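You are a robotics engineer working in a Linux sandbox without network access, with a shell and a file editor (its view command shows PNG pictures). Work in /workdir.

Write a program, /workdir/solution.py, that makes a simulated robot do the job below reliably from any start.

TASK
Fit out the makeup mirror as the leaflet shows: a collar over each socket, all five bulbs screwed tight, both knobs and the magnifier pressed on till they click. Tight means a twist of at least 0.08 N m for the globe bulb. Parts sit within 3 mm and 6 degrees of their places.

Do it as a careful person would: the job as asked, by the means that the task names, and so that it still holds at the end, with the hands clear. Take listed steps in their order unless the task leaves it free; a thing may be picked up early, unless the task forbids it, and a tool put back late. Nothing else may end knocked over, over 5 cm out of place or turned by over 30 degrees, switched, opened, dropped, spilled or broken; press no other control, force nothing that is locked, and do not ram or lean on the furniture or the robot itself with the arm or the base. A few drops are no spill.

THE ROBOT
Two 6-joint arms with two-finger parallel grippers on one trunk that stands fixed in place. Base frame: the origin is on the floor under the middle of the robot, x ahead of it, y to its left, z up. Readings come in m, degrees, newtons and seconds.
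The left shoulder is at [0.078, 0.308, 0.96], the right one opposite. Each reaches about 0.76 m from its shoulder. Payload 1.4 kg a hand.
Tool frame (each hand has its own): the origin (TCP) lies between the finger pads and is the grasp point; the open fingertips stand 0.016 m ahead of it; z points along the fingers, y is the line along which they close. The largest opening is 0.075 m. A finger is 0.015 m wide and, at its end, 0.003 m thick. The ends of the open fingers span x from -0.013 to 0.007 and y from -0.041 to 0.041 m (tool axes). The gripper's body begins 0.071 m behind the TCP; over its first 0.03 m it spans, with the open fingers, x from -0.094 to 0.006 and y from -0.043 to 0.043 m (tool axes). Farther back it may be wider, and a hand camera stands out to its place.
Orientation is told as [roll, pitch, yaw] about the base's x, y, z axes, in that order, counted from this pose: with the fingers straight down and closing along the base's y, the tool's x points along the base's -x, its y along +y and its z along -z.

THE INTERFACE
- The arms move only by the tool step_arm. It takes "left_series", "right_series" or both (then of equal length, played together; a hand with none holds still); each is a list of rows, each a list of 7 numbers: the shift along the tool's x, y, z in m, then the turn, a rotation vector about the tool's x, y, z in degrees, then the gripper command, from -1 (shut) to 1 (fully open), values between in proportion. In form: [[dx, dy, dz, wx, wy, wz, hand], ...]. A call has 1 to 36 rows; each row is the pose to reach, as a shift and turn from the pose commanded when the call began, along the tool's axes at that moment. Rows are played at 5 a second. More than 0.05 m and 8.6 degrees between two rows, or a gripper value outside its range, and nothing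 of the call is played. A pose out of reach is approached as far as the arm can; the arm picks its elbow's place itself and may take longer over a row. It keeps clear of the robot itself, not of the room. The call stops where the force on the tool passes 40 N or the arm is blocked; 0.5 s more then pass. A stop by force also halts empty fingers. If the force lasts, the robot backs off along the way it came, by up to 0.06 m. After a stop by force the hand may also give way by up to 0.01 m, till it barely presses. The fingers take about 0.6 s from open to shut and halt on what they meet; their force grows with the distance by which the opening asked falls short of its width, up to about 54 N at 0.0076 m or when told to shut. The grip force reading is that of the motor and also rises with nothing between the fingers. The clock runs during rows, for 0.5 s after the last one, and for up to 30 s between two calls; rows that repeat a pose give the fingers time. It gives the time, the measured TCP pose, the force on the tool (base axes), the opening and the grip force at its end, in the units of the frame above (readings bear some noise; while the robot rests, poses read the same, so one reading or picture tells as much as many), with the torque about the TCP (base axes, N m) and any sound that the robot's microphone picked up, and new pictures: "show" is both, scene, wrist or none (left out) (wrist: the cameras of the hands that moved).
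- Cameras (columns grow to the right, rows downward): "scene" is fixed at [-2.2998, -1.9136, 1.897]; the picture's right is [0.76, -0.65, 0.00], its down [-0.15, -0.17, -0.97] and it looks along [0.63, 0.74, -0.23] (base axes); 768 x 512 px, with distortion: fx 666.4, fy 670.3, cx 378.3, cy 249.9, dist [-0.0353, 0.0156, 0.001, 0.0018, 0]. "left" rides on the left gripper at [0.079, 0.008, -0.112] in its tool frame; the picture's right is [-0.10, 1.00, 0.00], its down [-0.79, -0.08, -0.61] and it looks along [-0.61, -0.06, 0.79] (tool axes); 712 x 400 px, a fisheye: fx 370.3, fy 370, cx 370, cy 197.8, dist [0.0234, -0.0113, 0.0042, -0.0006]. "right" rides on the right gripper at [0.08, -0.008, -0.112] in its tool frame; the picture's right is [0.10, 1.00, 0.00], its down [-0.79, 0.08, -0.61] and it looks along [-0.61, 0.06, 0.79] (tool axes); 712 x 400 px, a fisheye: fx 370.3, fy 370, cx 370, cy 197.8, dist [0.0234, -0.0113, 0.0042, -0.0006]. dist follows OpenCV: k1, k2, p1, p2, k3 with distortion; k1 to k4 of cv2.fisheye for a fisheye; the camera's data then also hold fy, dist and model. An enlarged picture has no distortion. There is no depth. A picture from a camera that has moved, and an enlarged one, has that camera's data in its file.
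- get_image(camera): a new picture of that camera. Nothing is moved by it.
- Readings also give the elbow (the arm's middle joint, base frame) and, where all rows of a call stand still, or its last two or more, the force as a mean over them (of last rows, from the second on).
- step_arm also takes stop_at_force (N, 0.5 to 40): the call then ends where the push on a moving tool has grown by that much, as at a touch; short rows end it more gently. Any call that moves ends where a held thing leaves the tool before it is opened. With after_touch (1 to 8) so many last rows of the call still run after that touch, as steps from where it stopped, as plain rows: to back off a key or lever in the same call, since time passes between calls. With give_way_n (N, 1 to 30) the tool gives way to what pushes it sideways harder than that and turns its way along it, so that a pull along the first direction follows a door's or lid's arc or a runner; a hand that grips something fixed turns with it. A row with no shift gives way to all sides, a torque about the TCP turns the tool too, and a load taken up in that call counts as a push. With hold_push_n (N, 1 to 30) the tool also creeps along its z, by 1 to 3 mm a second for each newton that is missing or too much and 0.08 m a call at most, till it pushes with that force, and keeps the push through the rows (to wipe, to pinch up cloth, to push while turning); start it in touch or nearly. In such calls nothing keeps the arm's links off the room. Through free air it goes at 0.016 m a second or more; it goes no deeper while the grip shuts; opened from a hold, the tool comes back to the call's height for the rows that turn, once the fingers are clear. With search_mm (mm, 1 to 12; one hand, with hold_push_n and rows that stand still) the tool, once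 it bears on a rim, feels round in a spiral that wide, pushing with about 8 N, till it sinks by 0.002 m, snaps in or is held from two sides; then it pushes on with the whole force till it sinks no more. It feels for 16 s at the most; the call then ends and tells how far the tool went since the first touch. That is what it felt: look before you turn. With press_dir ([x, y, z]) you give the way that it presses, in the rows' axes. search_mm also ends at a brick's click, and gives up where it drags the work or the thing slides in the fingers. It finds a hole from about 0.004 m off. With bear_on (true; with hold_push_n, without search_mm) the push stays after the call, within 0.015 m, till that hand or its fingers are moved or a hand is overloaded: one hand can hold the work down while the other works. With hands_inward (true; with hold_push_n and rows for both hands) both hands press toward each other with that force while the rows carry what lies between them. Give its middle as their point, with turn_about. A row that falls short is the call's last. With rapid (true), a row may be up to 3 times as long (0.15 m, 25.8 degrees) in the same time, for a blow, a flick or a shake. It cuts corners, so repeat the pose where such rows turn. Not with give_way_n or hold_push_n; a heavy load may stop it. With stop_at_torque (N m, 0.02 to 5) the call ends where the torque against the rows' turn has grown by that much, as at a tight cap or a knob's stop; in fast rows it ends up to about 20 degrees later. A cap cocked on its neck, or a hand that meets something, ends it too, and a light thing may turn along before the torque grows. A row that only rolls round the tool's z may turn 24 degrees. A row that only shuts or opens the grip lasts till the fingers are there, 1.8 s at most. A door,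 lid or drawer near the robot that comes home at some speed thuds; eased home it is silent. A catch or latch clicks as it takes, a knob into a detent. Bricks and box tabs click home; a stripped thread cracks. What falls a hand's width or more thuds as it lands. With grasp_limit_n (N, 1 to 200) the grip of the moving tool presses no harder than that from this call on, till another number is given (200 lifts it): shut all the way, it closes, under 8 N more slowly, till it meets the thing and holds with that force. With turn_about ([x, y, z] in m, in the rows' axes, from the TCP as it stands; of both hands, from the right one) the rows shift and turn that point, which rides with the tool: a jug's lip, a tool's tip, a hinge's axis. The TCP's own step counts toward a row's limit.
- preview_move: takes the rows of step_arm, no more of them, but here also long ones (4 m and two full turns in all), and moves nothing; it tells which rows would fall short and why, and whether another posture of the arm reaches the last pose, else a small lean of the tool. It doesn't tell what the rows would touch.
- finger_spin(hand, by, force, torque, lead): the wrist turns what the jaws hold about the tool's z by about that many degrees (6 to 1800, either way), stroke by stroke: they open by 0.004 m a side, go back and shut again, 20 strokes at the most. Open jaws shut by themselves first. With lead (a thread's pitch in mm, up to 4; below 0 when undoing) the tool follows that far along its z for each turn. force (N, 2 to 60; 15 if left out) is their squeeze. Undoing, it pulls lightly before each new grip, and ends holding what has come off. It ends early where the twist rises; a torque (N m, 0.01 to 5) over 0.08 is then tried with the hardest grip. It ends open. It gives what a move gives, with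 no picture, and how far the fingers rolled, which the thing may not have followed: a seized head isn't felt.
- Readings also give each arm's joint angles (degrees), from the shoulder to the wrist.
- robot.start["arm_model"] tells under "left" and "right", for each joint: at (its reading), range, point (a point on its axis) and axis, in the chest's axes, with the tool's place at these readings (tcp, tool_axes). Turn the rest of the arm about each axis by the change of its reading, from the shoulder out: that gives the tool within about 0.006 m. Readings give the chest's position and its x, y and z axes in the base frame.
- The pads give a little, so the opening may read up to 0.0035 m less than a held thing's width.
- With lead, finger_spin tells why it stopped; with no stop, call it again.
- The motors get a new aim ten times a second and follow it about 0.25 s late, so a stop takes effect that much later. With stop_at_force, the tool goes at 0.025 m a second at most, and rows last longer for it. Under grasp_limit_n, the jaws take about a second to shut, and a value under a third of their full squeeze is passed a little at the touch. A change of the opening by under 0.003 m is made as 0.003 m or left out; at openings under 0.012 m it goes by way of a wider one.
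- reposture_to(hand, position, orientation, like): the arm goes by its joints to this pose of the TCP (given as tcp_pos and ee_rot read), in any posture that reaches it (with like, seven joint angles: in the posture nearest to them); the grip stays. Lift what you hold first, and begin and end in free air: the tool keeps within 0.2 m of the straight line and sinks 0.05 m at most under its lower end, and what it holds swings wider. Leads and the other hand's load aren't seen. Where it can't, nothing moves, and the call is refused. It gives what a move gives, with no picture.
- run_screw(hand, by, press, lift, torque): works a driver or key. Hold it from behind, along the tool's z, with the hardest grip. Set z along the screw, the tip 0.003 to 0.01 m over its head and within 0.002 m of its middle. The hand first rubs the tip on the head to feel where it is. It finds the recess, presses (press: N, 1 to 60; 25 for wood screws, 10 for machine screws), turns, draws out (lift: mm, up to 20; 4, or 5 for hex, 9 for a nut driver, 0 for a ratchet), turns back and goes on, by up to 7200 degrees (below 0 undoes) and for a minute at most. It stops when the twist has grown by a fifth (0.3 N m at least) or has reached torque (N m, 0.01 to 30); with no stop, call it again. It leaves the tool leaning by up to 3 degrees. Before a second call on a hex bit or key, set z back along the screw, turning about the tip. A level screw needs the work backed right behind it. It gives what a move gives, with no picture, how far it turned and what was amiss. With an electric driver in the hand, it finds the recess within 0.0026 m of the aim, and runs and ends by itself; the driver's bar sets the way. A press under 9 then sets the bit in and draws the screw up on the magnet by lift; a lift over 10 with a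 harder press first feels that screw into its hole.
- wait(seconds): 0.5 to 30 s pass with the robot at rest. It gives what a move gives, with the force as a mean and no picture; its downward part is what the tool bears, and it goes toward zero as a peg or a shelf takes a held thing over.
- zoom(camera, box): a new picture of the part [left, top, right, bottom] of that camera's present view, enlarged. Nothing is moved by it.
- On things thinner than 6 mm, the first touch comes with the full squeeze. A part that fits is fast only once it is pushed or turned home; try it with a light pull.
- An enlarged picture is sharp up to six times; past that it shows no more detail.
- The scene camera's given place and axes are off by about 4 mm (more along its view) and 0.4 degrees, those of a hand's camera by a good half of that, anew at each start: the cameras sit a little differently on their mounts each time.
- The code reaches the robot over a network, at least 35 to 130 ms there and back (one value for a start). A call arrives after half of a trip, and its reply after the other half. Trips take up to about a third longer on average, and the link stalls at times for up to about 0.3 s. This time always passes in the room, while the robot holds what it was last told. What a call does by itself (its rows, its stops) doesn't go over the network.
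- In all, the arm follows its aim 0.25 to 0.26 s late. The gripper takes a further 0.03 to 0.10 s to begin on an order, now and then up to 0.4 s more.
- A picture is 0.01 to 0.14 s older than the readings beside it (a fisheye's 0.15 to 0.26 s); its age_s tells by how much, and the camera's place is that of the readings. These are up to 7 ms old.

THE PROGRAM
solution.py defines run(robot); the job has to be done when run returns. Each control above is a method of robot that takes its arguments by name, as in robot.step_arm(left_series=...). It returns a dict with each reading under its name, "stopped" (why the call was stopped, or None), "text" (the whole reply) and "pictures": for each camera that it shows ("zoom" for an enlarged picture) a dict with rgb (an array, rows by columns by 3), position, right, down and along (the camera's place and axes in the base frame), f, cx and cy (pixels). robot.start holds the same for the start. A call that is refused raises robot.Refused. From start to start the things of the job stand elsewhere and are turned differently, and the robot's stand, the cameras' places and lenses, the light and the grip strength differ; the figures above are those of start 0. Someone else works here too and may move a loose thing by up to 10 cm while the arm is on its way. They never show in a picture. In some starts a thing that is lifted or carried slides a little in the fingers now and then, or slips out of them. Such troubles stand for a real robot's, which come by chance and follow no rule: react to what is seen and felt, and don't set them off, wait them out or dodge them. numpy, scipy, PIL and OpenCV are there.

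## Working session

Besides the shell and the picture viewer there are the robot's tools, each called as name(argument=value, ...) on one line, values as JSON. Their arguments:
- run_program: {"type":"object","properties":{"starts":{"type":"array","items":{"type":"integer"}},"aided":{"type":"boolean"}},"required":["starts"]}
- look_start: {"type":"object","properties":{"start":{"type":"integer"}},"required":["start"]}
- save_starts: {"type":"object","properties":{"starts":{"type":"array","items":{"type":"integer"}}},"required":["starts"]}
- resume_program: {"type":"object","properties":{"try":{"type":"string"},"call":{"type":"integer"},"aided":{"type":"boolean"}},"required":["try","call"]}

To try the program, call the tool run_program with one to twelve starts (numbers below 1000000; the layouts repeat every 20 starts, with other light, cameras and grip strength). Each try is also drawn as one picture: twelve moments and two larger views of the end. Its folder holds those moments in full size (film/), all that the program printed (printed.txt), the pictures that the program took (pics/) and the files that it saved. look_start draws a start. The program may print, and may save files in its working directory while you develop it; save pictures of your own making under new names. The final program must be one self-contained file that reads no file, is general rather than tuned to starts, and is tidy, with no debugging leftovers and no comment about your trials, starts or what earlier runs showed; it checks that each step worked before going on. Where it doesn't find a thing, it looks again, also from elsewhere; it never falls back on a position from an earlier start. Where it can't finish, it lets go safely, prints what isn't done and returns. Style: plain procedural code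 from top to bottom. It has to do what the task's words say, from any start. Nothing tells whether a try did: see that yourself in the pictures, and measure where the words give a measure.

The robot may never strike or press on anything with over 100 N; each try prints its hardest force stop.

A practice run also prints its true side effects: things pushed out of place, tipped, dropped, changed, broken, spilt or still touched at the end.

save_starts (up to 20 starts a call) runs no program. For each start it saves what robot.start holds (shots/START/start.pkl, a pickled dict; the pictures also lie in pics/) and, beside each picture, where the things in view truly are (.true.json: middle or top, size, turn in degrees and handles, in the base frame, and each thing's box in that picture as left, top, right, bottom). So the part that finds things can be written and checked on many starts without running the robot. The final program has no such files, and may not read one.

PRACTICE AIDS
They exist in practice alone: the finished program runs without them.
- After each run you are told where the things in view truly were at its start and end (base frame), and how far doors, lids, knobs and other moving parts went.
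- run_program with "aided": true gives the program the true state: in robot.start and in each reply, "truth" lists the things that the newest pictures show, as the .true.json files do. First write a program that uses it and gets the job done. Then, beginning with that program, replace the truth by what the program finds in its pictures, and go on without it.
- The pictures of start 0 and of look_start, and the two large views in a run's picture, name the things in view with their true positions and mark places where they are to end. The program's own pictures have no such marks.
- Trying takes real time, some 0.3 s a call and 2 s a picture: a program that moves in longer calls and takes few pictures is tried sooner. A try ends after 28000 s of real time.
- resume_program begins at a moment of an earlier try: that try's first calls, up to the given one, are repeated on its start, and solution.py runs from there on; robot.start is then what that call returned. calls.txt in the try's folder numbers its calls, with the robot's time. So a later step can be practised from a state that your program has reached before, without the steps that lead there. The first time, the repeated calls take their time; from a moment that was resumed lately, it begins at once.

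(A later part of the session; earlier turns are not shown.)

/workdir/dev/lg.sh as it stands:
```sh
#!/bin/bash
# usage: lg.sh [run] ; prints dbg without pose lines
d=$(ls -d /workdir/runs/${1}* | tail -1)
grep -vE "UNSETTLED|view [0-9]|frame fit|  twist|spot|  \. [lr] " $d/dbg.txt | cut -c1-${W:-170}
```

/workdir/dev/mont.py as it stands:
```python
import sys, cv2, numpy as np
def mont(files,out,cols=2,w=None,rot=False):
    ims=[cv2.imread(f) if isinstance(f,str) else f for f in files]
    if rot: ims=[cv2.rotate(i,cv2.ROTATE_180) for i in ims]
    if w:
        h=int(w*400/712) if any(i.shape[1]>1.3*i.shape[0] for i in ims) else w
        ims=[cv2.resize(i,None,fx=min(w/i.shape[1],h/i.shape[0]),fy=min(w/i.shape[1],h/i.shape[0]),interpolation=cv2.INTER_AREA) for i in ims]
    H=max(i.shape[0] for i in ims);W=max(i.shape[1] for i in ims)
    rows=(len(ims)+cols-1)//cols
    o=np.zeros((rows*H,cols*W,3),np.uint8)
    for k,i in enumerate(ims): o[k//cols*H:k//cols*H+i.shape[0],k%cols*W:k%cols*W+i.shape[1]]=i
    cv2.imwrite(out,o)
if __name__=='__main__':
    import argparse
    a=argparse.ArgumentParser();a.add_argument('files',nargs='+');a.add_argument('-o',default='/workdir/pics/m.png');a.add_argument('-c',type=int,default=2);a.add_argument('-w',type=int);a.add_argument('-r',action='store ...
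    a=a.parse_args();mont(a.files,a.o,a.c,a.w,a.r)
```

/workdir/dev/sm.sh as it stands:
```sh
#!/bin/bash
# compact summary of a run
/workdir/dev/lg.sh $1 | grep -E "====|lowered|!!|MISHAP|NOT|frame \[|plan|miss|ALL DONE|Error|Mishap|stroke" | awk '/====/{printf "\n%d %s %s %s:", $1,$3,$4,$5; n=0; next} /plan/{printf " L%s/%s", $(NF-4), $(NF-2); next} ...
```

run_program(starts=[300,301,302,303,304,305,306,307,308,309,310,311])

```text
start 300: the program ran to its end; ended at 2126 s after 1089 calls; force stops 0; side effects: none; picture: runs/029_start300/film.png
truly, at the start (base frame, m): makeup mirror frame middle [0.64, -0.01, 0.769], turned -90.0 degrees; bulb collar middle [0.475, 0.17, 0.755], turned -90.0 degrees; bulb collar middle [0.475, 0.24, 0.755], turned -90.0 degrees; bulb collar middle [0.545, 0.24, 0.755], turned -90.0 degrees; bulb collar middle [0.475, 0.31, 0.755], turned -90.0 degrees; bulb collar middle [0.545, 0.17, 0.755], turned -90.0 degrees; globe bulb middle [0.478, -0.196, 0.784], turned -90.0 degrees; globe bulb middle [0.478, -0.26, 0.784], turned -90.0 degrees; globe bulb middle [0.478, -0.324, 0.784], turned -90.0 degrees; globe bulb middle [0.542, -0.228, 0.784], turned -90.0 degrees; globe bulb middle [0.542, -0.292, 0.784], turned -90.0 degrees; dimmer knob middle [0.475, -0.395, 0.757], turned -90.0 degrees; dimmer knob middle [0.535, -0.395, 0.757], turned -90.0 degrees; round magnifier middle [0.55, 0.32, 0.757], turned -90.0 degrees; bulb holder middle [0.51, -0.26, 0.758], turned -90.0 degrees
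truly, at the end (base frame, m): makeup mirror frame middle [0.645, -0.015, 0.769], turned -93.0 degrees; bulb collar middle [0.762, -0.021, 0.781], turned -107.0 degrees; bulb collar middle [0.69, -0.116, 0.781], turned -126.0 degrees; bulb collar middle [0.59, 0.086, 0.781], turned -118.0 degrees; bulb collar middle [0.7, 0.079, 0.781], turned -122.0 degrees; bulb collar middle [0.58, -0.111, 0.781], turned -128.0 degrees; globe bulb middle [0.7, 0.08, 0.806], turned -66.0 degrees; globe bulb middle [0.762, -0.021, 0.806], turned -69.0 degrees; globe bulb middle [0.691, -0.116, 0.806], turned -66.0 degrees; globe bulb middle [0.581, -0.11, 0.806], turned -77.0 degrees; globe bulb middle [0.59, 0.085, 0.806], turned -47.0 degrees; dimmer knob middle [0.527, 0.03, 0.783], turned -41.0 degrees; dimmer knob middle [0.524, -0.05, 0.783], turned -49.0 degrees; round magnifier middle [0.592, -0.043, 0.784], turned -133.0 degrees; bulb holder middle [0.5, -0.261, 0.758], turned -90.0 degrees
All parts are fitted.

start 301: the program ran to its end; ended at 1987 s after 1078 calls; force stops 0; side effects: none; picture: runs/029_start301/film.png
truly, at the start (base frame, m): makeup mirror frame middle [0.64, -0.01, 0.769], turned -90.0 degrees; bulb collar middle [0.475, 0.17, 0.755], turned -90.0 degrees; bulb collar middle [0.475, 0.24, 0.755], turned -90.0 degrees; bulb collar middle [0.545, 0.24, 0.755], turned -90.0 degrees; bulb collar middle [0.475, 0.31, 0.755], turned -90.0 degrees; bulb collar middle [0.545, 0.17, 0.755], turned -90.0 degrees; globe bulb middle [0.478, -0.196, 0.784], turned -90.0 degrees; globe bulb middle [0.478, -0.26, 0.784], turned -90.0 degrees; globe bulb middle [0.478, -0.324, 0.784], turned -90.0 degrees; globe bulb middle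 [0.542, -0.228, 0.784], turned -90.0 degrees; globe bulb middle [0.542, -0.292, 0.784], turned -90.0 degrees; dimmer knob middle [0.475, -0.395, 0.757], turned -90.0 degrees; dimmer knob middle [0.535, -0.395, 0.757], turned -90.0 degrees; round magnifier middle [0.55, 0.32, 0.757], turned -90.0 degrees; bulb holder middle [0.51, -0.26, 0.758], turned -90.0 degrees; blue felt board middle [0.615, -0.01, 0.744], turned -90.0 degrees
truly, at the end (base frame, m): makeup mirror frame middle [0.645, -0.016, 0.769], turned -94.0 degrees; bulb collar middle [0.761, -0.024, 0.781], turned -107.0 degrees; bulb collar middle [0.688, -0.117, 0.781], turned -126.0 degrees; bulb collar middle [0.59, 0.085, 0.781], turned -117.0 degrees; bulb collar middle [0.7, 0.079, 0.781], turned -120.0 degrees; bulb collar middle [0.578, -0.11, 0.781], turned -128.0 degrees; globe bulb middle [0.701, 0.079, 0.806], turned -65.0 degrees; globe bulb middle [0.761, -0.023, 0.806], turned -68.0 degrees; globe bulb middle [0.688, -0.117, 0.806], turned -64.0 degrees; globe bulb middle [0.591, 0.085, 0.806], turned -56.0 degrees; globe bulb middle [0.579, -0.11, 0.806], turned -66.0 degrees; dimmer knob middle [0.527, 0.031, 0.783], turned -41.0 degrees; dimmer knob middle [0.522, -0.049, 0.783], turned -50.0 degrees; round magnifier middle [0.591, -0.043, 0.784], turned -133.0 degrees; bulb holder middle [0.503, -0.261, 0.758], turned -90.0 degrees
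All parts are fitted.

start 302: the program ran to its end; ended at 2017 s after 1083 calls; force stops 0; side effects: none; picture: runs/029_start302/film.png
truly, at the start (base frame, m): makeup mirror frame middle [0.639, -0.025, 0.769], turned -90.0 degrees; bulb collar middle [0.474, 0.155, 0.755], turned -90.0 degrees; bulb collar middle [0.474, 0.225, 0.755], turned -90.0 degrees; bulb collar middle [0.544, 0.225, 0.755], turned -90.0 degrees; bulb collar middle [0.475, 0.295, 0.755], turned -90.0 degrees; bulb collar middle [0.544, 0.155, 0.755], turned -90.0 degrees; globe bulb middle [0.476, -0.211, 0.784], turned -90.0 degrees; globe bulb middle [0.476, -0.275, 0.784], turned -90.0 degrees; globe bulb middle [0.476, -0.339, 0.784], turned -90.0 degrees; globe bulb middle [0.54, -0.243, 0.784], turned -90.0 degrees; globe bulb middle [0.54, -0.307, 0.784], turned -90.0 degrees; dimmer knob middle [0.473, -0.41, 0.757], turned -90.0 degrees; dimmer knob middle [0.533, -0.41, 0.757], turned -90.0 degrees; round magnifier middle [0.55, 0.305, 0.757], turned -90.0 degrees; bulb holder middle [0.508, -0.275, 0.758], turned -90.0 degrees
truly, at the end (base frame, m): makeup mirror frame middle [0.641, -0.024, 0.769], turned -89.0 degrees; bulb collar middle [0.757, -0.022, 0.781], turned -103.0 degrees; bulb collar middle [0.691, -0.121, 0.781], turned -123.0 degrees; bulb collar middle [0.579, 0.074, 0.781], turned -114.0 degrees; bulb collar middle [0.689, 0.075, 0.781], turned -116.0 degrees; bulb collar middle [0.582, -0.122, 0.781], turned -125.0 degrees; globe bulb middle [0.69, 0.075, 0.806], turned -60.0 degrees; globe bulb middle [0.758, -0.022, 0.806], turned -62.0 degrees; globe bulb middle [0.692, -0.121, 0.806], turned -60.0 degrees; globe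 bulb middle [0.58, 0.074, 0.806], turned -55.0 degrees; globe bulb middle [0.582, -0.122, 0.806], turned -64.0 degrees; dimmer knob middle [0.52, 0.015, 0.783], turned -36.0 degrees; dimmer knob middle [0.521, -0.065, 0.783], turned -45.0 degrees; round magnifier middle [0.589, -0.054, 0.784], turned -130.0 degrees; bulb holder middle [0.498, -0.276, 0.758], turned -90.0 degrees
All parts are fitted.

start 303: the program ran to its end; ended at 1984 s after 1092 calls; force stops 0; side effects: none; picture: runs/029_start303/film.png
truly, at the start (base frame, m): makeup mirror frame middle [0.64, -0.01, 0.769], turned -90.0 degrees; bulb collar middle [0.475, 0.17, 0.755], turned -90.0 degrees; bulb collar middle [0.475, 0.24, 0.755], turned -90.0 degrees; bulb collar middle [0.545, 0.24, 0.755], turned -90.0 degrees; bulb collar middle [0.475, 0.31, 0.755], turned -90.0 degrees; bulb collar middle [0.545, 0.17, 0.755], turned -90.0 degrees; globe bulb middle [0.478, -0.196, 0.784], turned -90.0 degrees; globe bulb middle [0.478, -0.26, 0.784], turned -90.0 degrees; globe bulb middle [0.478, -0.324, 0.784], turned -90.0 degrees; globe bulb middle [0.542, -0.228, 0.784], turned -90.0 degrees; globe bulb middle [0.542, -0.292, 0.784], turned -90.0 degrees; dimmer knob middle [0.475, -0.395, 0.757], turned -90.0 degrees; dimmer knob middle [0.535, -0.395, 0.757], turned -90.0 degrees; round magnifier middle [0.55, 0.32, 0.757], turned -90.0 degrees; blue felt board middle [0.615, -0.01, 0.744], turned -90.0 degrees; bulb holder middle [0.51, -0.26, 0.758], turned -90.0 degrees
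truly, at the end (base frame, m): makeup mirror frame middle [0.645, -0.017, 0.769], turned -94.0 degrees; bulb collar middle [0.761, -0.024, 0.781], turned -108.0 degrees; bulb collar middle [0.688, -0.117, 0.781], turned -128.0 degrees; bulb collar middle [0.591, 0.085, 0.781], turned -119.0 degrees; bulb collar middle [0.701, 0.078, 0.781], turned -120.0 degrees; bulb collar middle [0.579, -0.11, 0.781], turned -129.0 degrees; globe bulb middle [0.701, 0.078, 0.806], turned -66.0 degrees; globe bulb middle [0.762, -0.024, 0.806], turned -70.0 degrees; globe bulb middle [0.689, -0.118, 0.806], turned -67.0 degrees; globe bulb middle [0.579, -0.11, 0.806], turned -77.0 degrees; globe bulb middle [0.592, 0.085, 0.806], turned -50.0 degrees; dimmer knob middle [0.528, 0.031, 0.783], turned -43.0 degrees; dimmer knob middle [0.523, -0.049, 0.783], turned -50.0 degrees; round magnifier middle [0.591, -0.043, 0.784], turned -134.0 degrees; bulb holder middle [0.504, -0.261, 0.758], turned -90.0 degrees
All parts are fitted.

start 304: the program ran to its end; ended at 2087 s after 1129 calls; force stops 0; side effects: none; picture: runs/029_start304/film.png
truly, at the start (base frame, m): makeup mirror frame middle [0.647, -0.037, 0.769], turned -92.0 degrees; bulb collar middle [0.487, 0.147, 0.755], turned -92.0 degrees; bulb collar middle [0.489, 0.217, 0.755], turned -92.0 degrees; bulb collar middle [0.559, 0.215, 0.755], turned -92.0 degrees; bulb collar middle [0.491, 0.287, 0.755], turned -92.0 degrees; bulb collar middle [0.557, 0.145, 0.755], turned -92.0 degrees; globe bulb middle [0.48, -0.219, 0.784], turned -92.0 degrees; globe bulb middle [0.478, -0.283, 0.784], turned -92.0 degrees; globe bulb middle [0.476, -0.347, 0.784], turned -92.0 degrees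; globe bulb middle [0.543, -0.252, 0.784], turned -92.0 degrees; globe bulb middle [0.541, -0.316, 0.784], turned -92.0 degrees; dimmer knob middle [0.471, -0.417, 0.757], turned -92.0 degrees; dimmer knob middle [0.531, -0.419, 0.757], turned -92.0 degrees; round magnifier middle [0.566, 0.295, 0.757], turned -92.0 degrees; bulb holder middle [0.51, -0.284, 0.758], turned -92.0 degrees
truly, at the end (base frame, m): makeup mirror frame middle [0.647, -0.03, 0.769], turned -88.0 degrees; bulb collar middle [0.763, -0.026, 0.781], turned -100.0 degrees; bulb collar middle [0.699, -0.127, 0.781], turned -119.0 degrees; bulb collar middle [0.583, 0.066, 0.781], turned -110.0 degrees; bulb collar middle [0.693, 0.07, 0.781], turned -112.0 degrees; bulb collar middle [0.59, -0.129, 0.781], turned -120.0 degrees; globe bulb middle [0.693, 0.07, 0.806], turned -58.0 degrees; globe bulb middle [0.764, -0.026, 0.806], turned -61.0 degrees; globe bulb middle [0.7, -0.126, 0.806], turned -57.0 degrees; globe bulb middle [0.583, 0.066, 0.806], turned -52.0 degrees; globe bulb middle [0.59, -0.13, 0.806], turned -62.0 degrees; dimmer knob middle [0.525, 0.006, 0.783], turned -34.0 degrees; dimmer knob middle [0.528, -0.074, 0.783], turned -44.0 degrees; round magnifier middle [0.596, -0.062, 0.784], turned -125.0 degrees; bulb holder middle [0.504, -0.284, 0.758], turned -92.0 degrees
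Trying again: the bulb is not seen between the fingers.
Trying again: the bulb is not seen between the fingers.
All parts are fitted.

start 305: the program ran to its end; ended at 2080 s after 1092 calls; force stops 0; side effects: none; picture: runs/029_start305/film.png
truly, at the start (base frame, m): makeup mirror frame middle [0.64, -0.01, 0.769], turned -90.0 degrees; bulb collar middle [0.475, 0.17, 0.755], turned -90.0 degrees; bulb collar middle [0.475, 0.24, 0.755], turned -90.0 degrees; bulb collar middle [0.545, 0.24, 0.755], turned -90.0 degrees; bulb collar middle [0.475, 0.31, 0.755], turned -90.0 degrees; bulb collar middle [0.545, 0.17, 0.755], turned -90.0 degrees; globe bulb middle [0.478, -0.196, 0.784], turned -90.0 degrees; globe bulb middle [0.478, -0.26, 0.784], turned -90.0 degrees; globe bulb middle [0.478, -0.324, 0.784], turned -90.0 degrees; globe bulb middle [0.542, -0.228, 0.784], turned -90.0 degrees; globe bulb middle [0.542, -0.292, 0.784], turned -90.0 degrees; dimmer knob middle [0.475, -0.395, 0.757], turned -90.0 degrees; dimmer knob middle [0.535, -0.395, 0.757], turned -90.0 degrees; round magnifier middle [0.55, 0.32, 0.757], turned -90.0 degrees; bulb holder middle [0.51, -0.26, 0.758], turned -90.0 degrees
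truly, at the end (base frame, m): makeup mirror frame middle [0.647, -0.017, 0.769], turned -93.0 degrees; bulb collar middle [0.763, -0.024, 0.781], turned -108.0 degrees; bulb collar middle [0.691, -0.118, 0.781], turned -127.0 degrees; bulb collar middle [0.592, 0.084, 0.781], turned -118.0 degrees; bulb collar middle [0.702, 0.078, 0.781], turned -121.0 degrees; bulb collar middle [0.581, -0.111, 0.781], turned -129.0 degrees; globe bulb middle [0.702, 0.078, 0.806], turned -65.0 degrees; globe bulb middle [0.764, -0.023, 0.806], turned -68.0 degrees; globe bulb middle [0.692, -0.118, 0.806], turned -67.0 degrees; globe bulb middle [0.582, -0.111, 0.806], turned -74.0 degrees; globe bulb middle [0.593, 0.084, 0.806], turned -49.0 degrees; dimmer knob middle [0.529, 0.03, 0.783], turned -41.0 degrees; dimmer knob middle [0.525, -0.05, 0.783], turned -50.0 degrees; round magnifier middle [0.593, -0.044, 0.784], turned -133.0 degrees; bulb holder middle [0.504, -0.261, 0.758], turned -90.0 degrees
All parts are fitted.

start 306: the program ran to its end; ended at 2040 s after 1068 calls; force stops 0; side effects: none; picture: runs/029_start306/film.png
truly, at the start (base frame, m): makeup mirror frame middle [0.64, -0.01, 0.769], turned -90.0 degrees; bulb collar middle [0.475, 0.17, 0.755], turned -90.0 degrees; bulb collar middle [0.475, 0.24, 0.755], turned -90.0 degrees; bulb collar middle [0.545, 0.24, 0.755], turned -90.0 degrees; bulb collar middle [0.475, 0.31, 0.755], turned -90.0 degrees; bulb collar middle [0.545, 0.17, 0.755], turned -90.0 degrees; globe bulb middle [0.478, -0.196, 0.784], turned -90.0 degrees; globe bulb middle [0.478, -0.26, 0.784], turned -90.0 degrees; globe bulb middle [0.478, -0.324, 0.784], turned -90.0 degrees; globe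 bulb middle [0.542, -0.228, 0.784], turned -90.0 degrees; globe bulb middle [0.542, -0.292, 0.784], turned -90.0 degrees; dimmer knob middle [0.475, -0.395, 0.757], turned -90.0 degrees; dimmer knob middle [0.535, -0.395, 0.757], turned -90.0 degrees; round magnifier middle [0.55, 0.32, 0.757], turned -90.0 degrees; bulb holder middle [0.51, -0.26, 0.758], turned -90.0 degrees
truly, at the end (base frame, m): makeup mirror frame middle [0.644, -0.013, 0.769], turned -93.0 degrees; bulb collar middle [0.76, -0.018, 0.781], turned -107.0 degrees; bulb collar middle [0.689, -0.113, 0.781], turned -128.0 degrees; bulb collar middle [0.588, 0.087, 0.781], turned -119.0 degrees; bulb collar middle [0.698, 0.082, 0.781], turned -123.0 degrees; bulb collar middle [0.579, -0.108, 0.781], turned -129.0 degrees; globe bulb middle [0.698, 0.083, 0.806], turned -65.0 degrees; globe bulb middle [0.761, -0.018, 0.806], turned -69.0 degrees; globe bulb middle [0.689, -0.113, 0.806], turned -64.0 degrees; globe bulb middle [0.579, -0.108, 0.806], turned -76.0 degrees; globe bulb middle [0.588, 0.088, 0.806], turned -49.0 degrees; dimmer knob middle [0.526, 0.032, 0.783], turned -40.0 degrees; dimmer knob middle [0.522, -0.048, 0.783], turned -49.0 degrees; round magnifier middle [0.59, -0.041, 0.784], turned -134.0 degrees; bulb holder middle [0.501, -0.261, 0.758], turned -90.0 degrees; red t-shirt middle [0.703, 0.564, 0.784], its own corners (two of the hem, then the upper outer ends) [[0.71, 0.47, 0.743], [0.684, 0.574, 0.742], [0.831, 0.483, 0.752], [0.643, 0.495, 0.741]], the middle of its top edge [0.734, 0.674, 0.745], 12% lying open
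All parts are fitted.

start 307: the program ran to its end; ended at 1973 s after 1080 calls; force stops 0; side effects: none; picture: runs/029_start307/film.png
truly, at the start (base frame, m): makeup mirror frame middle [0.64, -0.01, 0.769], turned -90.0 degrees; bulb collar middle [0.475, 0.17, 0.755], turned -90.0 degrees; bulb collar middle [0.475, 0.24, 0.755], turned -90.0 degrees; bulb collar middle [0.545, 0.24, 0.755], turned -90.0 degrees; bulb collar middle [0.475, 0.31, 0.755], turned -90.0 degrees; bulb collar middle [0.545, 0.17, 0.755], turned -90.0 degrees; globe bulb middle [0.478, -0.196, 0.784], turned -90.0 degrees; globe bulb middle [0.478, -0.26, 0.784], turned -90.0 degrees; globe bulb middle [0.478, -0.324, 0.784], turned -90.0 degrees; globe bulb middle [0.542, -0.228, 0.784], turned -90.0 degrees; globe bulb middle [0.542, -0.292, 0.784], turned -90.0 degrees; dimmer knob middle [0.475, -0.395, 0.757], turned -90.0 degrees; dimmer knob middle [0.535, -0.395, 0.757], turned -90.0 degrees; round magnifier middle [0.55, 0.32, 0.757], turned -90.0 degrees; bulb holder middle [0.51, -0.26, 0.758], turned -90.0 degrees
truly, at the end (base frame, m): makeup mirror frame middle [0.642, -0.011, 0.769], turned -91.0 degrees; bulb collar middle [0.759, -0.014, 0.781], turned -106.0 degrees; bulb collar middle [0.689, -0.11, 0.781], turned -122.0 degrees; bulb collar middle [0.584, 0.088, 0.781], turned -111.0 degrees; bulb collar middle [0.693, 0.086, 0.781], turned -119.0 degrees; bulb collar middle [0.579, -0.107, 0.781], turned -127.0 degrees; globe bulb middle [0.694, 0.086, 0.806], turned -63.0 degrees; globe bulb middle [0.759, -0.014, 0.806], turned -66.0 degrees; globe bulb middle [0.689, -0.11, 0.806], turned -63.0 degrees; globe bulb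 middle [0.579, -0.108, 0.806], turned -74.0 degrees; globe bulb middle [0.584, 0.088, 0.806], turned -46.0 degrees; dimmer knob middle [0.523, 0.032, 0.783], turned -37.0 degrees; dimmer knob middle [0.521, -0.048, 0.783], turned -46.0 degrees; round magnifier middle [0.589, -0.04, 0.784], turned -132.0 degrees; bulb holder middle [0.5, -0.261, 0.758], turned -91.0 degrees
All parts are fitted.

start 308: the program ran to its end; ended at 1954 s after 1085 calls; force stops 0; side effects: none; picture: runs/029_start308/film.png
truly, at the start (base frame, m): makeup mirror frame middle [0.64, -0.01, 0.769], turned -90.0 degrees; bulb collar middle [0.475, 0.17, 0.755], turned -90.0 degrees; bulb collar middle [0.475, 0.24, 0.755], turned -90.0 degrees; bulb collar middle [0.545, 0.24, 0.755], turned -90.0 degrees; bulb collar middle [0.475, 0.31, 0.755], turned -90.0 degrees; bulb collar middle [0.545, 0.17, 0.755], turned -90.0 degrees; globe bulb middle [0.478, -0.196, 0.784], turned -90.0 degrees; globe bulb middle [0.478, -0.26, 0.784], turned -90.0 degrees; globe bulb middle [0.478, -0.324, 0.784], turned -90.0 degrees; globe bulb middle [0.542, -0.228, 0.784], turned -90.0 degrees; globe bulb middle [0.542, -0.292, 0.784], turned -90.0 degrees; dimmer knob middle [0.475, -0.395, 0.757], turned -90.0 degrees; dimmer knob middle [0.535, -0.395, 0.757], turned -90.0 degrees; round magnifier middle [0.55, 0.32, 0.757], turned -90.0 degrees; bulb holder middle [0.51, -0.26, 0.758], turned -90.0 degrees
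truly, at the end (base frame, m): makeup mirror frame middle [0.642, -0.016, 0.769], turned -93.0 degrees; bulb collar middle [0.758, -0.021, 0.781], turned -107.0 degrees; bulb collar middle [0.687, -0.115, 0.781], turned -126.0 degrees; bulb collar middle [0.586, 0.085, 0.781], turned -118.0 degrees; bulb collar middle [0.695, 0.08, 0.781], turned -124.0 degrees; bulb collar middle [0.577, -0.11, 0.781], turned -128.0 degrees; globe bulb middle [0.696, 0.08, 0.806], turned -65.0 degrees; globe bulb middle [0.759, -0.021, 0.806], turned -68.0 degrees; globe bulb middle [0.687, -0.116, 0.806], turned -63.0 degrees; globe bulb middle [0.578, -0.111, 0.806], turned -74.0 degrees; globe bulb middle [0.586, 0.085, 0.806], turned -47.0 degrees; dimmer knob middle [0.524, 0.03, 0.783], turned -38.0 degrees; dimmer knob middle [0.52, -0.05, 0.783], turned -46.0 degrees; round magnifier middle [0.589, -0.043, 0.784], turned -133.0 degrees; bulb holder middle [0.501, -0.262, 0.758], turned -90.0 degrees
All parts are fitted.

start 309: the program ran to its end; ended at 1983 s after 1066 calls; force stops 0; side effects: none; picture: runs/029_start309/film.png
truly, at the start (base frame, m): makeup mirror frame middle [0.64, -0.01, 0.769], turned -90.0 degrees; bulb collar middle [0.475, 0.17, 0.755], turned -90.0 degrees; bulb collar middle [0.475, 0.24, 0.755], turned -90.0 degrees; bulb collar middle [0.545, 0.24, 0.755], turned -90.0 degrees; bulb collar middle [0.475, 0.31, 0.755], turned -90.0 degrees; bulb collar middle [0.545, 0.17, 0.755], turned -90.0 degrees; globe bulb middle [0.478, -0.196, 0.784], turned -90.0 degrees; globe bulb middle [0.478, -0.26, 0.784], turned -90.0 degrees; globe bulb middle [0.478, -0.324, 0.784], turned -90.0 degrees; globe bulb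 middle [0.542, -0.228, 0.784], turned -90.0 degrees; globe bulb middle [0.542, -0.292, 0.784], turned -90.0 degrees; dimmer knob middle [0.475, -0.395, 0.757], turned -90.0 degrees; dimmer knob middle [0.535, -0.395, 0.757], turned -90.0 degrees; round magnifier middle [0.55, 0.32, 0.757], turned -90.0 degrees; bulb holder middle [0.51, -0.26, 0.758], turned -90.0 degrees
truly, at the end (base frame, m): makeup mirror frame middle [0.643, -0.014, 0.769], turned -93.0 degrees; bulb collar middle [0.759, -0.02, 0.781], turned -108.0 degrees; bulb collar middle [0.688, -0.114, 0.781], turned -127.0 degrees; bulb collar middle [0.587, 0.087, 0.781], turned -119.0 degrees; bulb collar middle [0.697, 0.081, 0.781], turned -121.0 degrees; bulb collar middle [0.578, -0.109, 0.781], turned -129.0 degrees; globe bulb middle [0.697, 0.081, 0.806], turned -66.0 degrees; globe bulb middle [0.76, -0.02, 0.806], turned -69.0 degrees; globe bulb middle [0.688, -0.114, 0.806], turned -65.0 degrees; globe bulb middle [0.578, -0.109, 0.806], turned -77.0 degrees; globe bulb middle [0.588, 0.087, 0.806], turned -50.0 degrees; dimmer knob middle [0.525, 0.031, 0.783], turned -41.0 degrees; dimmer knob middle [0.521, -0.048, 0.783], turned -49.0 degrees; round magnifier middle [0.59, -0.042, 0.784], turned -134.0 degrees; bulb holder middle [0.501, -0.261, 0.758], turned -91.0 degrees
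All parts are fitted.

start 310: the program ran to its end; ended at 2065 s after 1101 calls; force stops 0; side effects: none; picture: runs/029_start310/film.png
truly, at the start (base frame, m): makeup mirror frame middle [0.64, -0.01, 0.769], turned -90.0 degrees; bulb collar middle [0.475, 0.17, 0.755], turned -90.0 degrees; bulb collar middle [0.475, 0.24, 0.755], turned -90.0 degrees; bulb collar middle [0.545, 0.24, 0.755], turned -90.0 degrees; bulb collar middle [0.475, 0.31, 0.755], turned -90.0 degrees; bulb collar middle [0.545, 0.17, 0.755], turned -90.0 degrees; globe bulb middle [0.478, -0.196, 0.784], turned -90.0 degrees; globe bulb middle [0.478, -0.26, 0.784], turned -90.0 degrees; globe bulb middle [0.478, -0.324, 0.784], turned -90.0 degrees; globe bulb middle [0.542, -0.228, 0.784], turned -90.0 degrees; globe bulb middle [0.542, -0.292, 0.784], turned -90.0 degrees; dimmer knob middle [0.475, -0.395, 0.757], turned -90.0 degrees; dimmer knob middle [0.535, -0.395, 0.757], turned -90.0 degrees; round magnifier middle [0.55, 0.32, 0.757], turned -90.0 degrees; bulb holder middle [0.51, -0.26, 0.758], turned -90.0 degrees
truly, at the end (base frame, m): makeup mirror frame middle [0.642, -0.012, 0.769], turned -92.0 degrees; bulb collar middle [0.584, 0.088, 0.781], turned -65.0 degrees; bulb collar middle [0.759, -0.014, 0.781], turned -114.0 degrees; bulb collar middle [0.579, -0.108, 0.781], turned -135.0 degrees; bulb collar middle [0.689, -0.111, 0.781], turned -136.0 degrees; bulb collar middle [0.694, 0.085, 0.781], turned -103.0 degrees; globe bulb middle [0.695, 0.085, 0.806], turned -64.0 degrees; globe bulb middle [0.759, -0.015, 0.806], turned -67.0 degrees; globe bulb middle [0.689, -0.111, 0.806], turned -63.0 degrees; globe bulb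 middle [0.579, -0.108, 0.806], turned -73.0 degrees; globe bulb middle [0.585, 0.088, 0.806], turned -47.0 degrees; dimmer knob middle [0.523, 0.032, 0.783], turned -38.0 degrees; dimmer knob middle [0.521, -0.048, 0.783], turned -46.0 degrees; round magnifier middle [0.589, -0.04, 0.784], turned -132.0 degrees; bulb holder middle [0.501, -0.261, 0.758], turned -90.0 degrees
Trying again: the collar is not where it was seen.
All parts are fitted.

start 311: the program ran to its end; ended at 1977 s after 1075 calls; force stops 0; side effects: none; picture: runs/029_start311/film.png
truly, at the start (base frame, m): makeup mirror frame middle [0.64, -0.01, 0.769], turned -90.0 degrees; bulb collar middle [0.475, 0.17, 0.755], turned -90.0 degrees; bulb collar middle [0.475, 0.24, 0.755], turned -90.0 degrees; bulb collar middle [0.545, 0.24, 0.755], turned -90.0 degrees; bulb collar middle [0.475, 0.31, 0.755], turned -90.0 degrees; bulb collar middle [0.545, 0.17, 0.755], turned -90.0 degrees; globe bulb middle [0.478, -0.196, 0.784], turned -90.0 degrees; globe bulb middle [0.478, -0.26, 0.784], turned -90.0 degrees; globe bulb middle [0.478, -0.324, 0.784], turned -90.0 degrees; globe bulb middle [0.542, -0.228, 0.784], turned -90.0 degrees; globe bulb middle [0.542, -0.292, 0.784], turned -90.0 degrees; dimmer knob middle [0.475, -0.395, 0.757], turned -90.0 degrees; dimmer knob middle [0.535, -0.395, 0.757], turned -90.0 degrees; round magnifier middle [0.55, 0.32, 0.757], turned -90.0 degrees; bulb holder middle [0.51, -0.26, 0.758], turned -90.0 degrees
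truly, at the end (base frame, m): makeup mirror frame middle [0.642, -0.016, 0.769], turned -93.0 degrees; bulb collar middle [0.759, -0.022, 0.781], turned -105.0 degrees; bulb collar middle [0.687, -0.116, 0.781], turned -125.0 degrees; bulb collar middle [0.586, 0.084, 0.781], turned -116.0 degrees; bulb collar middle [0.696, 0.079, 0.781], turned -119.0 degrees; bulb collar middle [0.577, -0.111, 0.781], turned -127.0 degrees; globe bulb middle [0.697, 0.079, 0.806], turned -65.0 degrees; globe bulb middle [0.759, -0.022, 0.806], turned -67.0 degrees; globe bulb middle [0.687, -0.116, 0.806], turned -58.0 degrees; globe bulb middle [0.577, -0.111, 0.806], turned -73.0 degrees; globe bulb middle [0.587, 0.085, 0.806], turned -47.0 degrees; dimmer knob middle [0.524, 0.03, 0.783], turned -38.0 degrees; dimmer knob middle [0.52, -0.05, 0.783], turned -47.0 degrees; round magnifier middle [0.589, -0.044, 0.784], turned -132.0 degrees; bulb holder middle [0.503, -0.261, 0.758], turned -90.0 degrees
All parts are fitted.
```

```bash
cd /workdir
for s in 300 301 302 303 304 305 306 307 308 309 310 311; do echo -n "$s: "; dev/sm.sh 029_start$s | grep -oE "T[0-9]+ T[0-9]+( T[0-9]+)*|\] *\[|MISHAP[^>]*" | tr '\n' ';' | cut -c1-250; echo; done; grep -B12 -A3 "MISHAP" runs/029_start304/dbg.txt | grep -vE "frame fit|  twist" | cut -c1-200
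```

```text
300: ] [;] [;T16 T17;T15 T16;T16 T17;T15 T16;T16 T17;

301: ] [;] [;T16 T17;] [;T15 T16;T15 T16;T15 T16;T15 T16;

302: ] [;] [;T16 T17;T16 T17;] [;T16 T17;T15 T16;T16 T17;

303: ] [;] [;T16 T17;T16 T17;T15 T16;T15 T16;T15 T16;

304: ] [;T16 T17;T16 T17;MISHAP the bulb is not seen between the fingers;MISHAP the bulb is not seen between the fingers;T16 T17;] [;T15 T16;T16 T17;

305: ] [;] [;T16 T17;T15 T16;T15 T16;T15 T16;T16 T17;

306: ] [;T16 T17;T15 T16;T15 T16;] [;T15 T16;T15 T16;

307: T16 T17;T16 T17;T16 T17;T15 T16;T15 T16;

308: ] [;] [;T16 T17;T16 T17;T15 T16;] [;] [;T15 T16;T15 T16;

309: T16 T17;T16 T17;T16 T17;T15 T16;T16 T17;

310: ] [;MISHAP the collar is not where it was seen;] [;T16 T17;T15 T16;T16 T17;] [;T15 T16;] [;T16 T17;

311: ] [;] [;] [;T16 T17;T16 T17;T15 T16;T15 T16;T15 T16;

1124.2       . r [0.4722 -0.3453 0.8317] err [0.8 -0.6 2.5] rot [1.6 -27.5 -6.6] F [0.0000 0.4000 0.8000] T [-0.020 0.050 -0.070] w 56.3 g 0 q [-6.9 24.6 0.0 111.5 16.4 88.2 -0.3]
1124.2 view 187 right  call 629
1124.2 spot bulb [0.4780 -0.3493 0.7561] score 0.89 45 48
1124.2 miss [-0.862 -1.085 -0.457] [-0.0499 0.3433 -0.1568]
1126.8       . r [0.4721 -0.3452 0.7886] err [0.7 -0.5 2.8] rot [1.6 -27.4 -6.6] F [0.500 0.100 1.200] T [0.000 0.020 0.000] w 56.3 g 0 q [-6.9 30.3 0.0 114.6 7.6 88.2 -0.3]
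1126.8 view 188 right  call 631
1126.8 at grip 20 57 [10.6 2.2 -1.3] [-0.1399 0.1910 0.7318]
1126.8 MISHAP the bulb is not seen between the fingers
1126.8 ====  bulb far right
1129.4       . r [0.4719 -0.3452 0.7884] err [0.5 -0.5 2.6] rot [1.6 -27.4 -6.6] F [0.900 0.300 1.800] T [0.020 0.030 -0.010] w 56.3 g 0 q [-6.9 30.3 0.0 114.7 7.6 88.2 -0.3]
1131.8       . r [0.4710 -0.3454 0.8264] err [-0.4003 -0.6929 0.5929] rot [1.6 -27.2 -6.7] F [-0.4000 0.7000 -0.9000] T [-0.040 -0.020 -0.020] w 56.3 g 0 q [-7.0 25.1 0.0 112.1 15.6 88.2 -0.3]
--
1140.1 view 190 right  call 639
1140.1 spot bulb [0.4782 -0.3493 0.7564] score 0.89 43 48
1140.1 miss [1.4 -0.0 -2.3] [0.1006 -0.5831 0.0594]
1142.8       . r [0.4691 -0.3468 0.7884] err [-0.784 -0.756 1.538] rot [1.3 -26.5 -6.8] F [0.9000 0.9000 0.9000] T [-0.040 0.050 -0.010] w 56.3 g 0 q [-7.1 30.3 0.0 114.4 8.8 88.5 -0.3]
1142.8 view 191 right  call 641
1142.8 at grip 15 57 [15.1 5.4 -0.3] [-0.050 -0.780 1.041]
1142.8 MISHAP the bulb is not seen between the fingers
1142.8 ====  bulb far right
1146.3       . r [0.4689 -0.3468 0.7882] err [-0.984 -0.756 1.338] rot [1.3 -26.5 -6.8] F [-0.500 0.700 1.200] T [0.020 0.010 0.000] w 56.3 g 0 q [-7.1 30.3 0.0 114.4 8.8 88.5 -0.3]
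1148.7       . r [0.4699 -0.3465 0.8273] err [0.0161 -0.4557 0.4377] rot [1.5 -26.4 -6.8] F [-0.3 0.1 -2.3] T [-0.050 -0.030 -0.020] w 56.3 g 0 q [-7.1 25.4 0.0 111.2 17.0 88.4 -0.3]
```

```bash
cd /workdir; python3 dev/vw.py 187 188 190 191 -r 029_start304 -c 2 -w 1400; awk '$1>1148 && $1<1200' runs/029_start304/dbg.txt | grep -E "plan|at grip|held|LOST" | cut -c1-150 | head -5; cat runs/02[79]*/dbg.txt | grep "at grip" | awk '{print $4/$5}' | sort -n | head -12 | tr '\n' ' '
```

```text
1150.7 LOST bulb [0.4789 -0.3488 0.7555] [[0.549, -0.253, 0.754], [0.479, -0.349, 0.756], [0.546, -0.32, 0.754]] []
1150.7 plan bulb right [0.4793 -0.3489 0.7555] lean 30 swing 0 room 11.2
1159.8 at grip 49 58 [1.649 0.974 -0.238] [-0.0145 -0.5619 0.2311]
1166.3 held bulb 67 75 twist [0.4304 0.8951 0.1516] [1.204 -0.026 0.316] tries 1
1171.7 held bulb 62 75 twist [-0.054 -0.020 -0.105] [-0.106 0.417 -1.063] tries 1
0.263158 0.350877 0.75 0.75 0.75 0.775 0.775 0.775 0.7875 0.7875 0.7875 0.7875 
```

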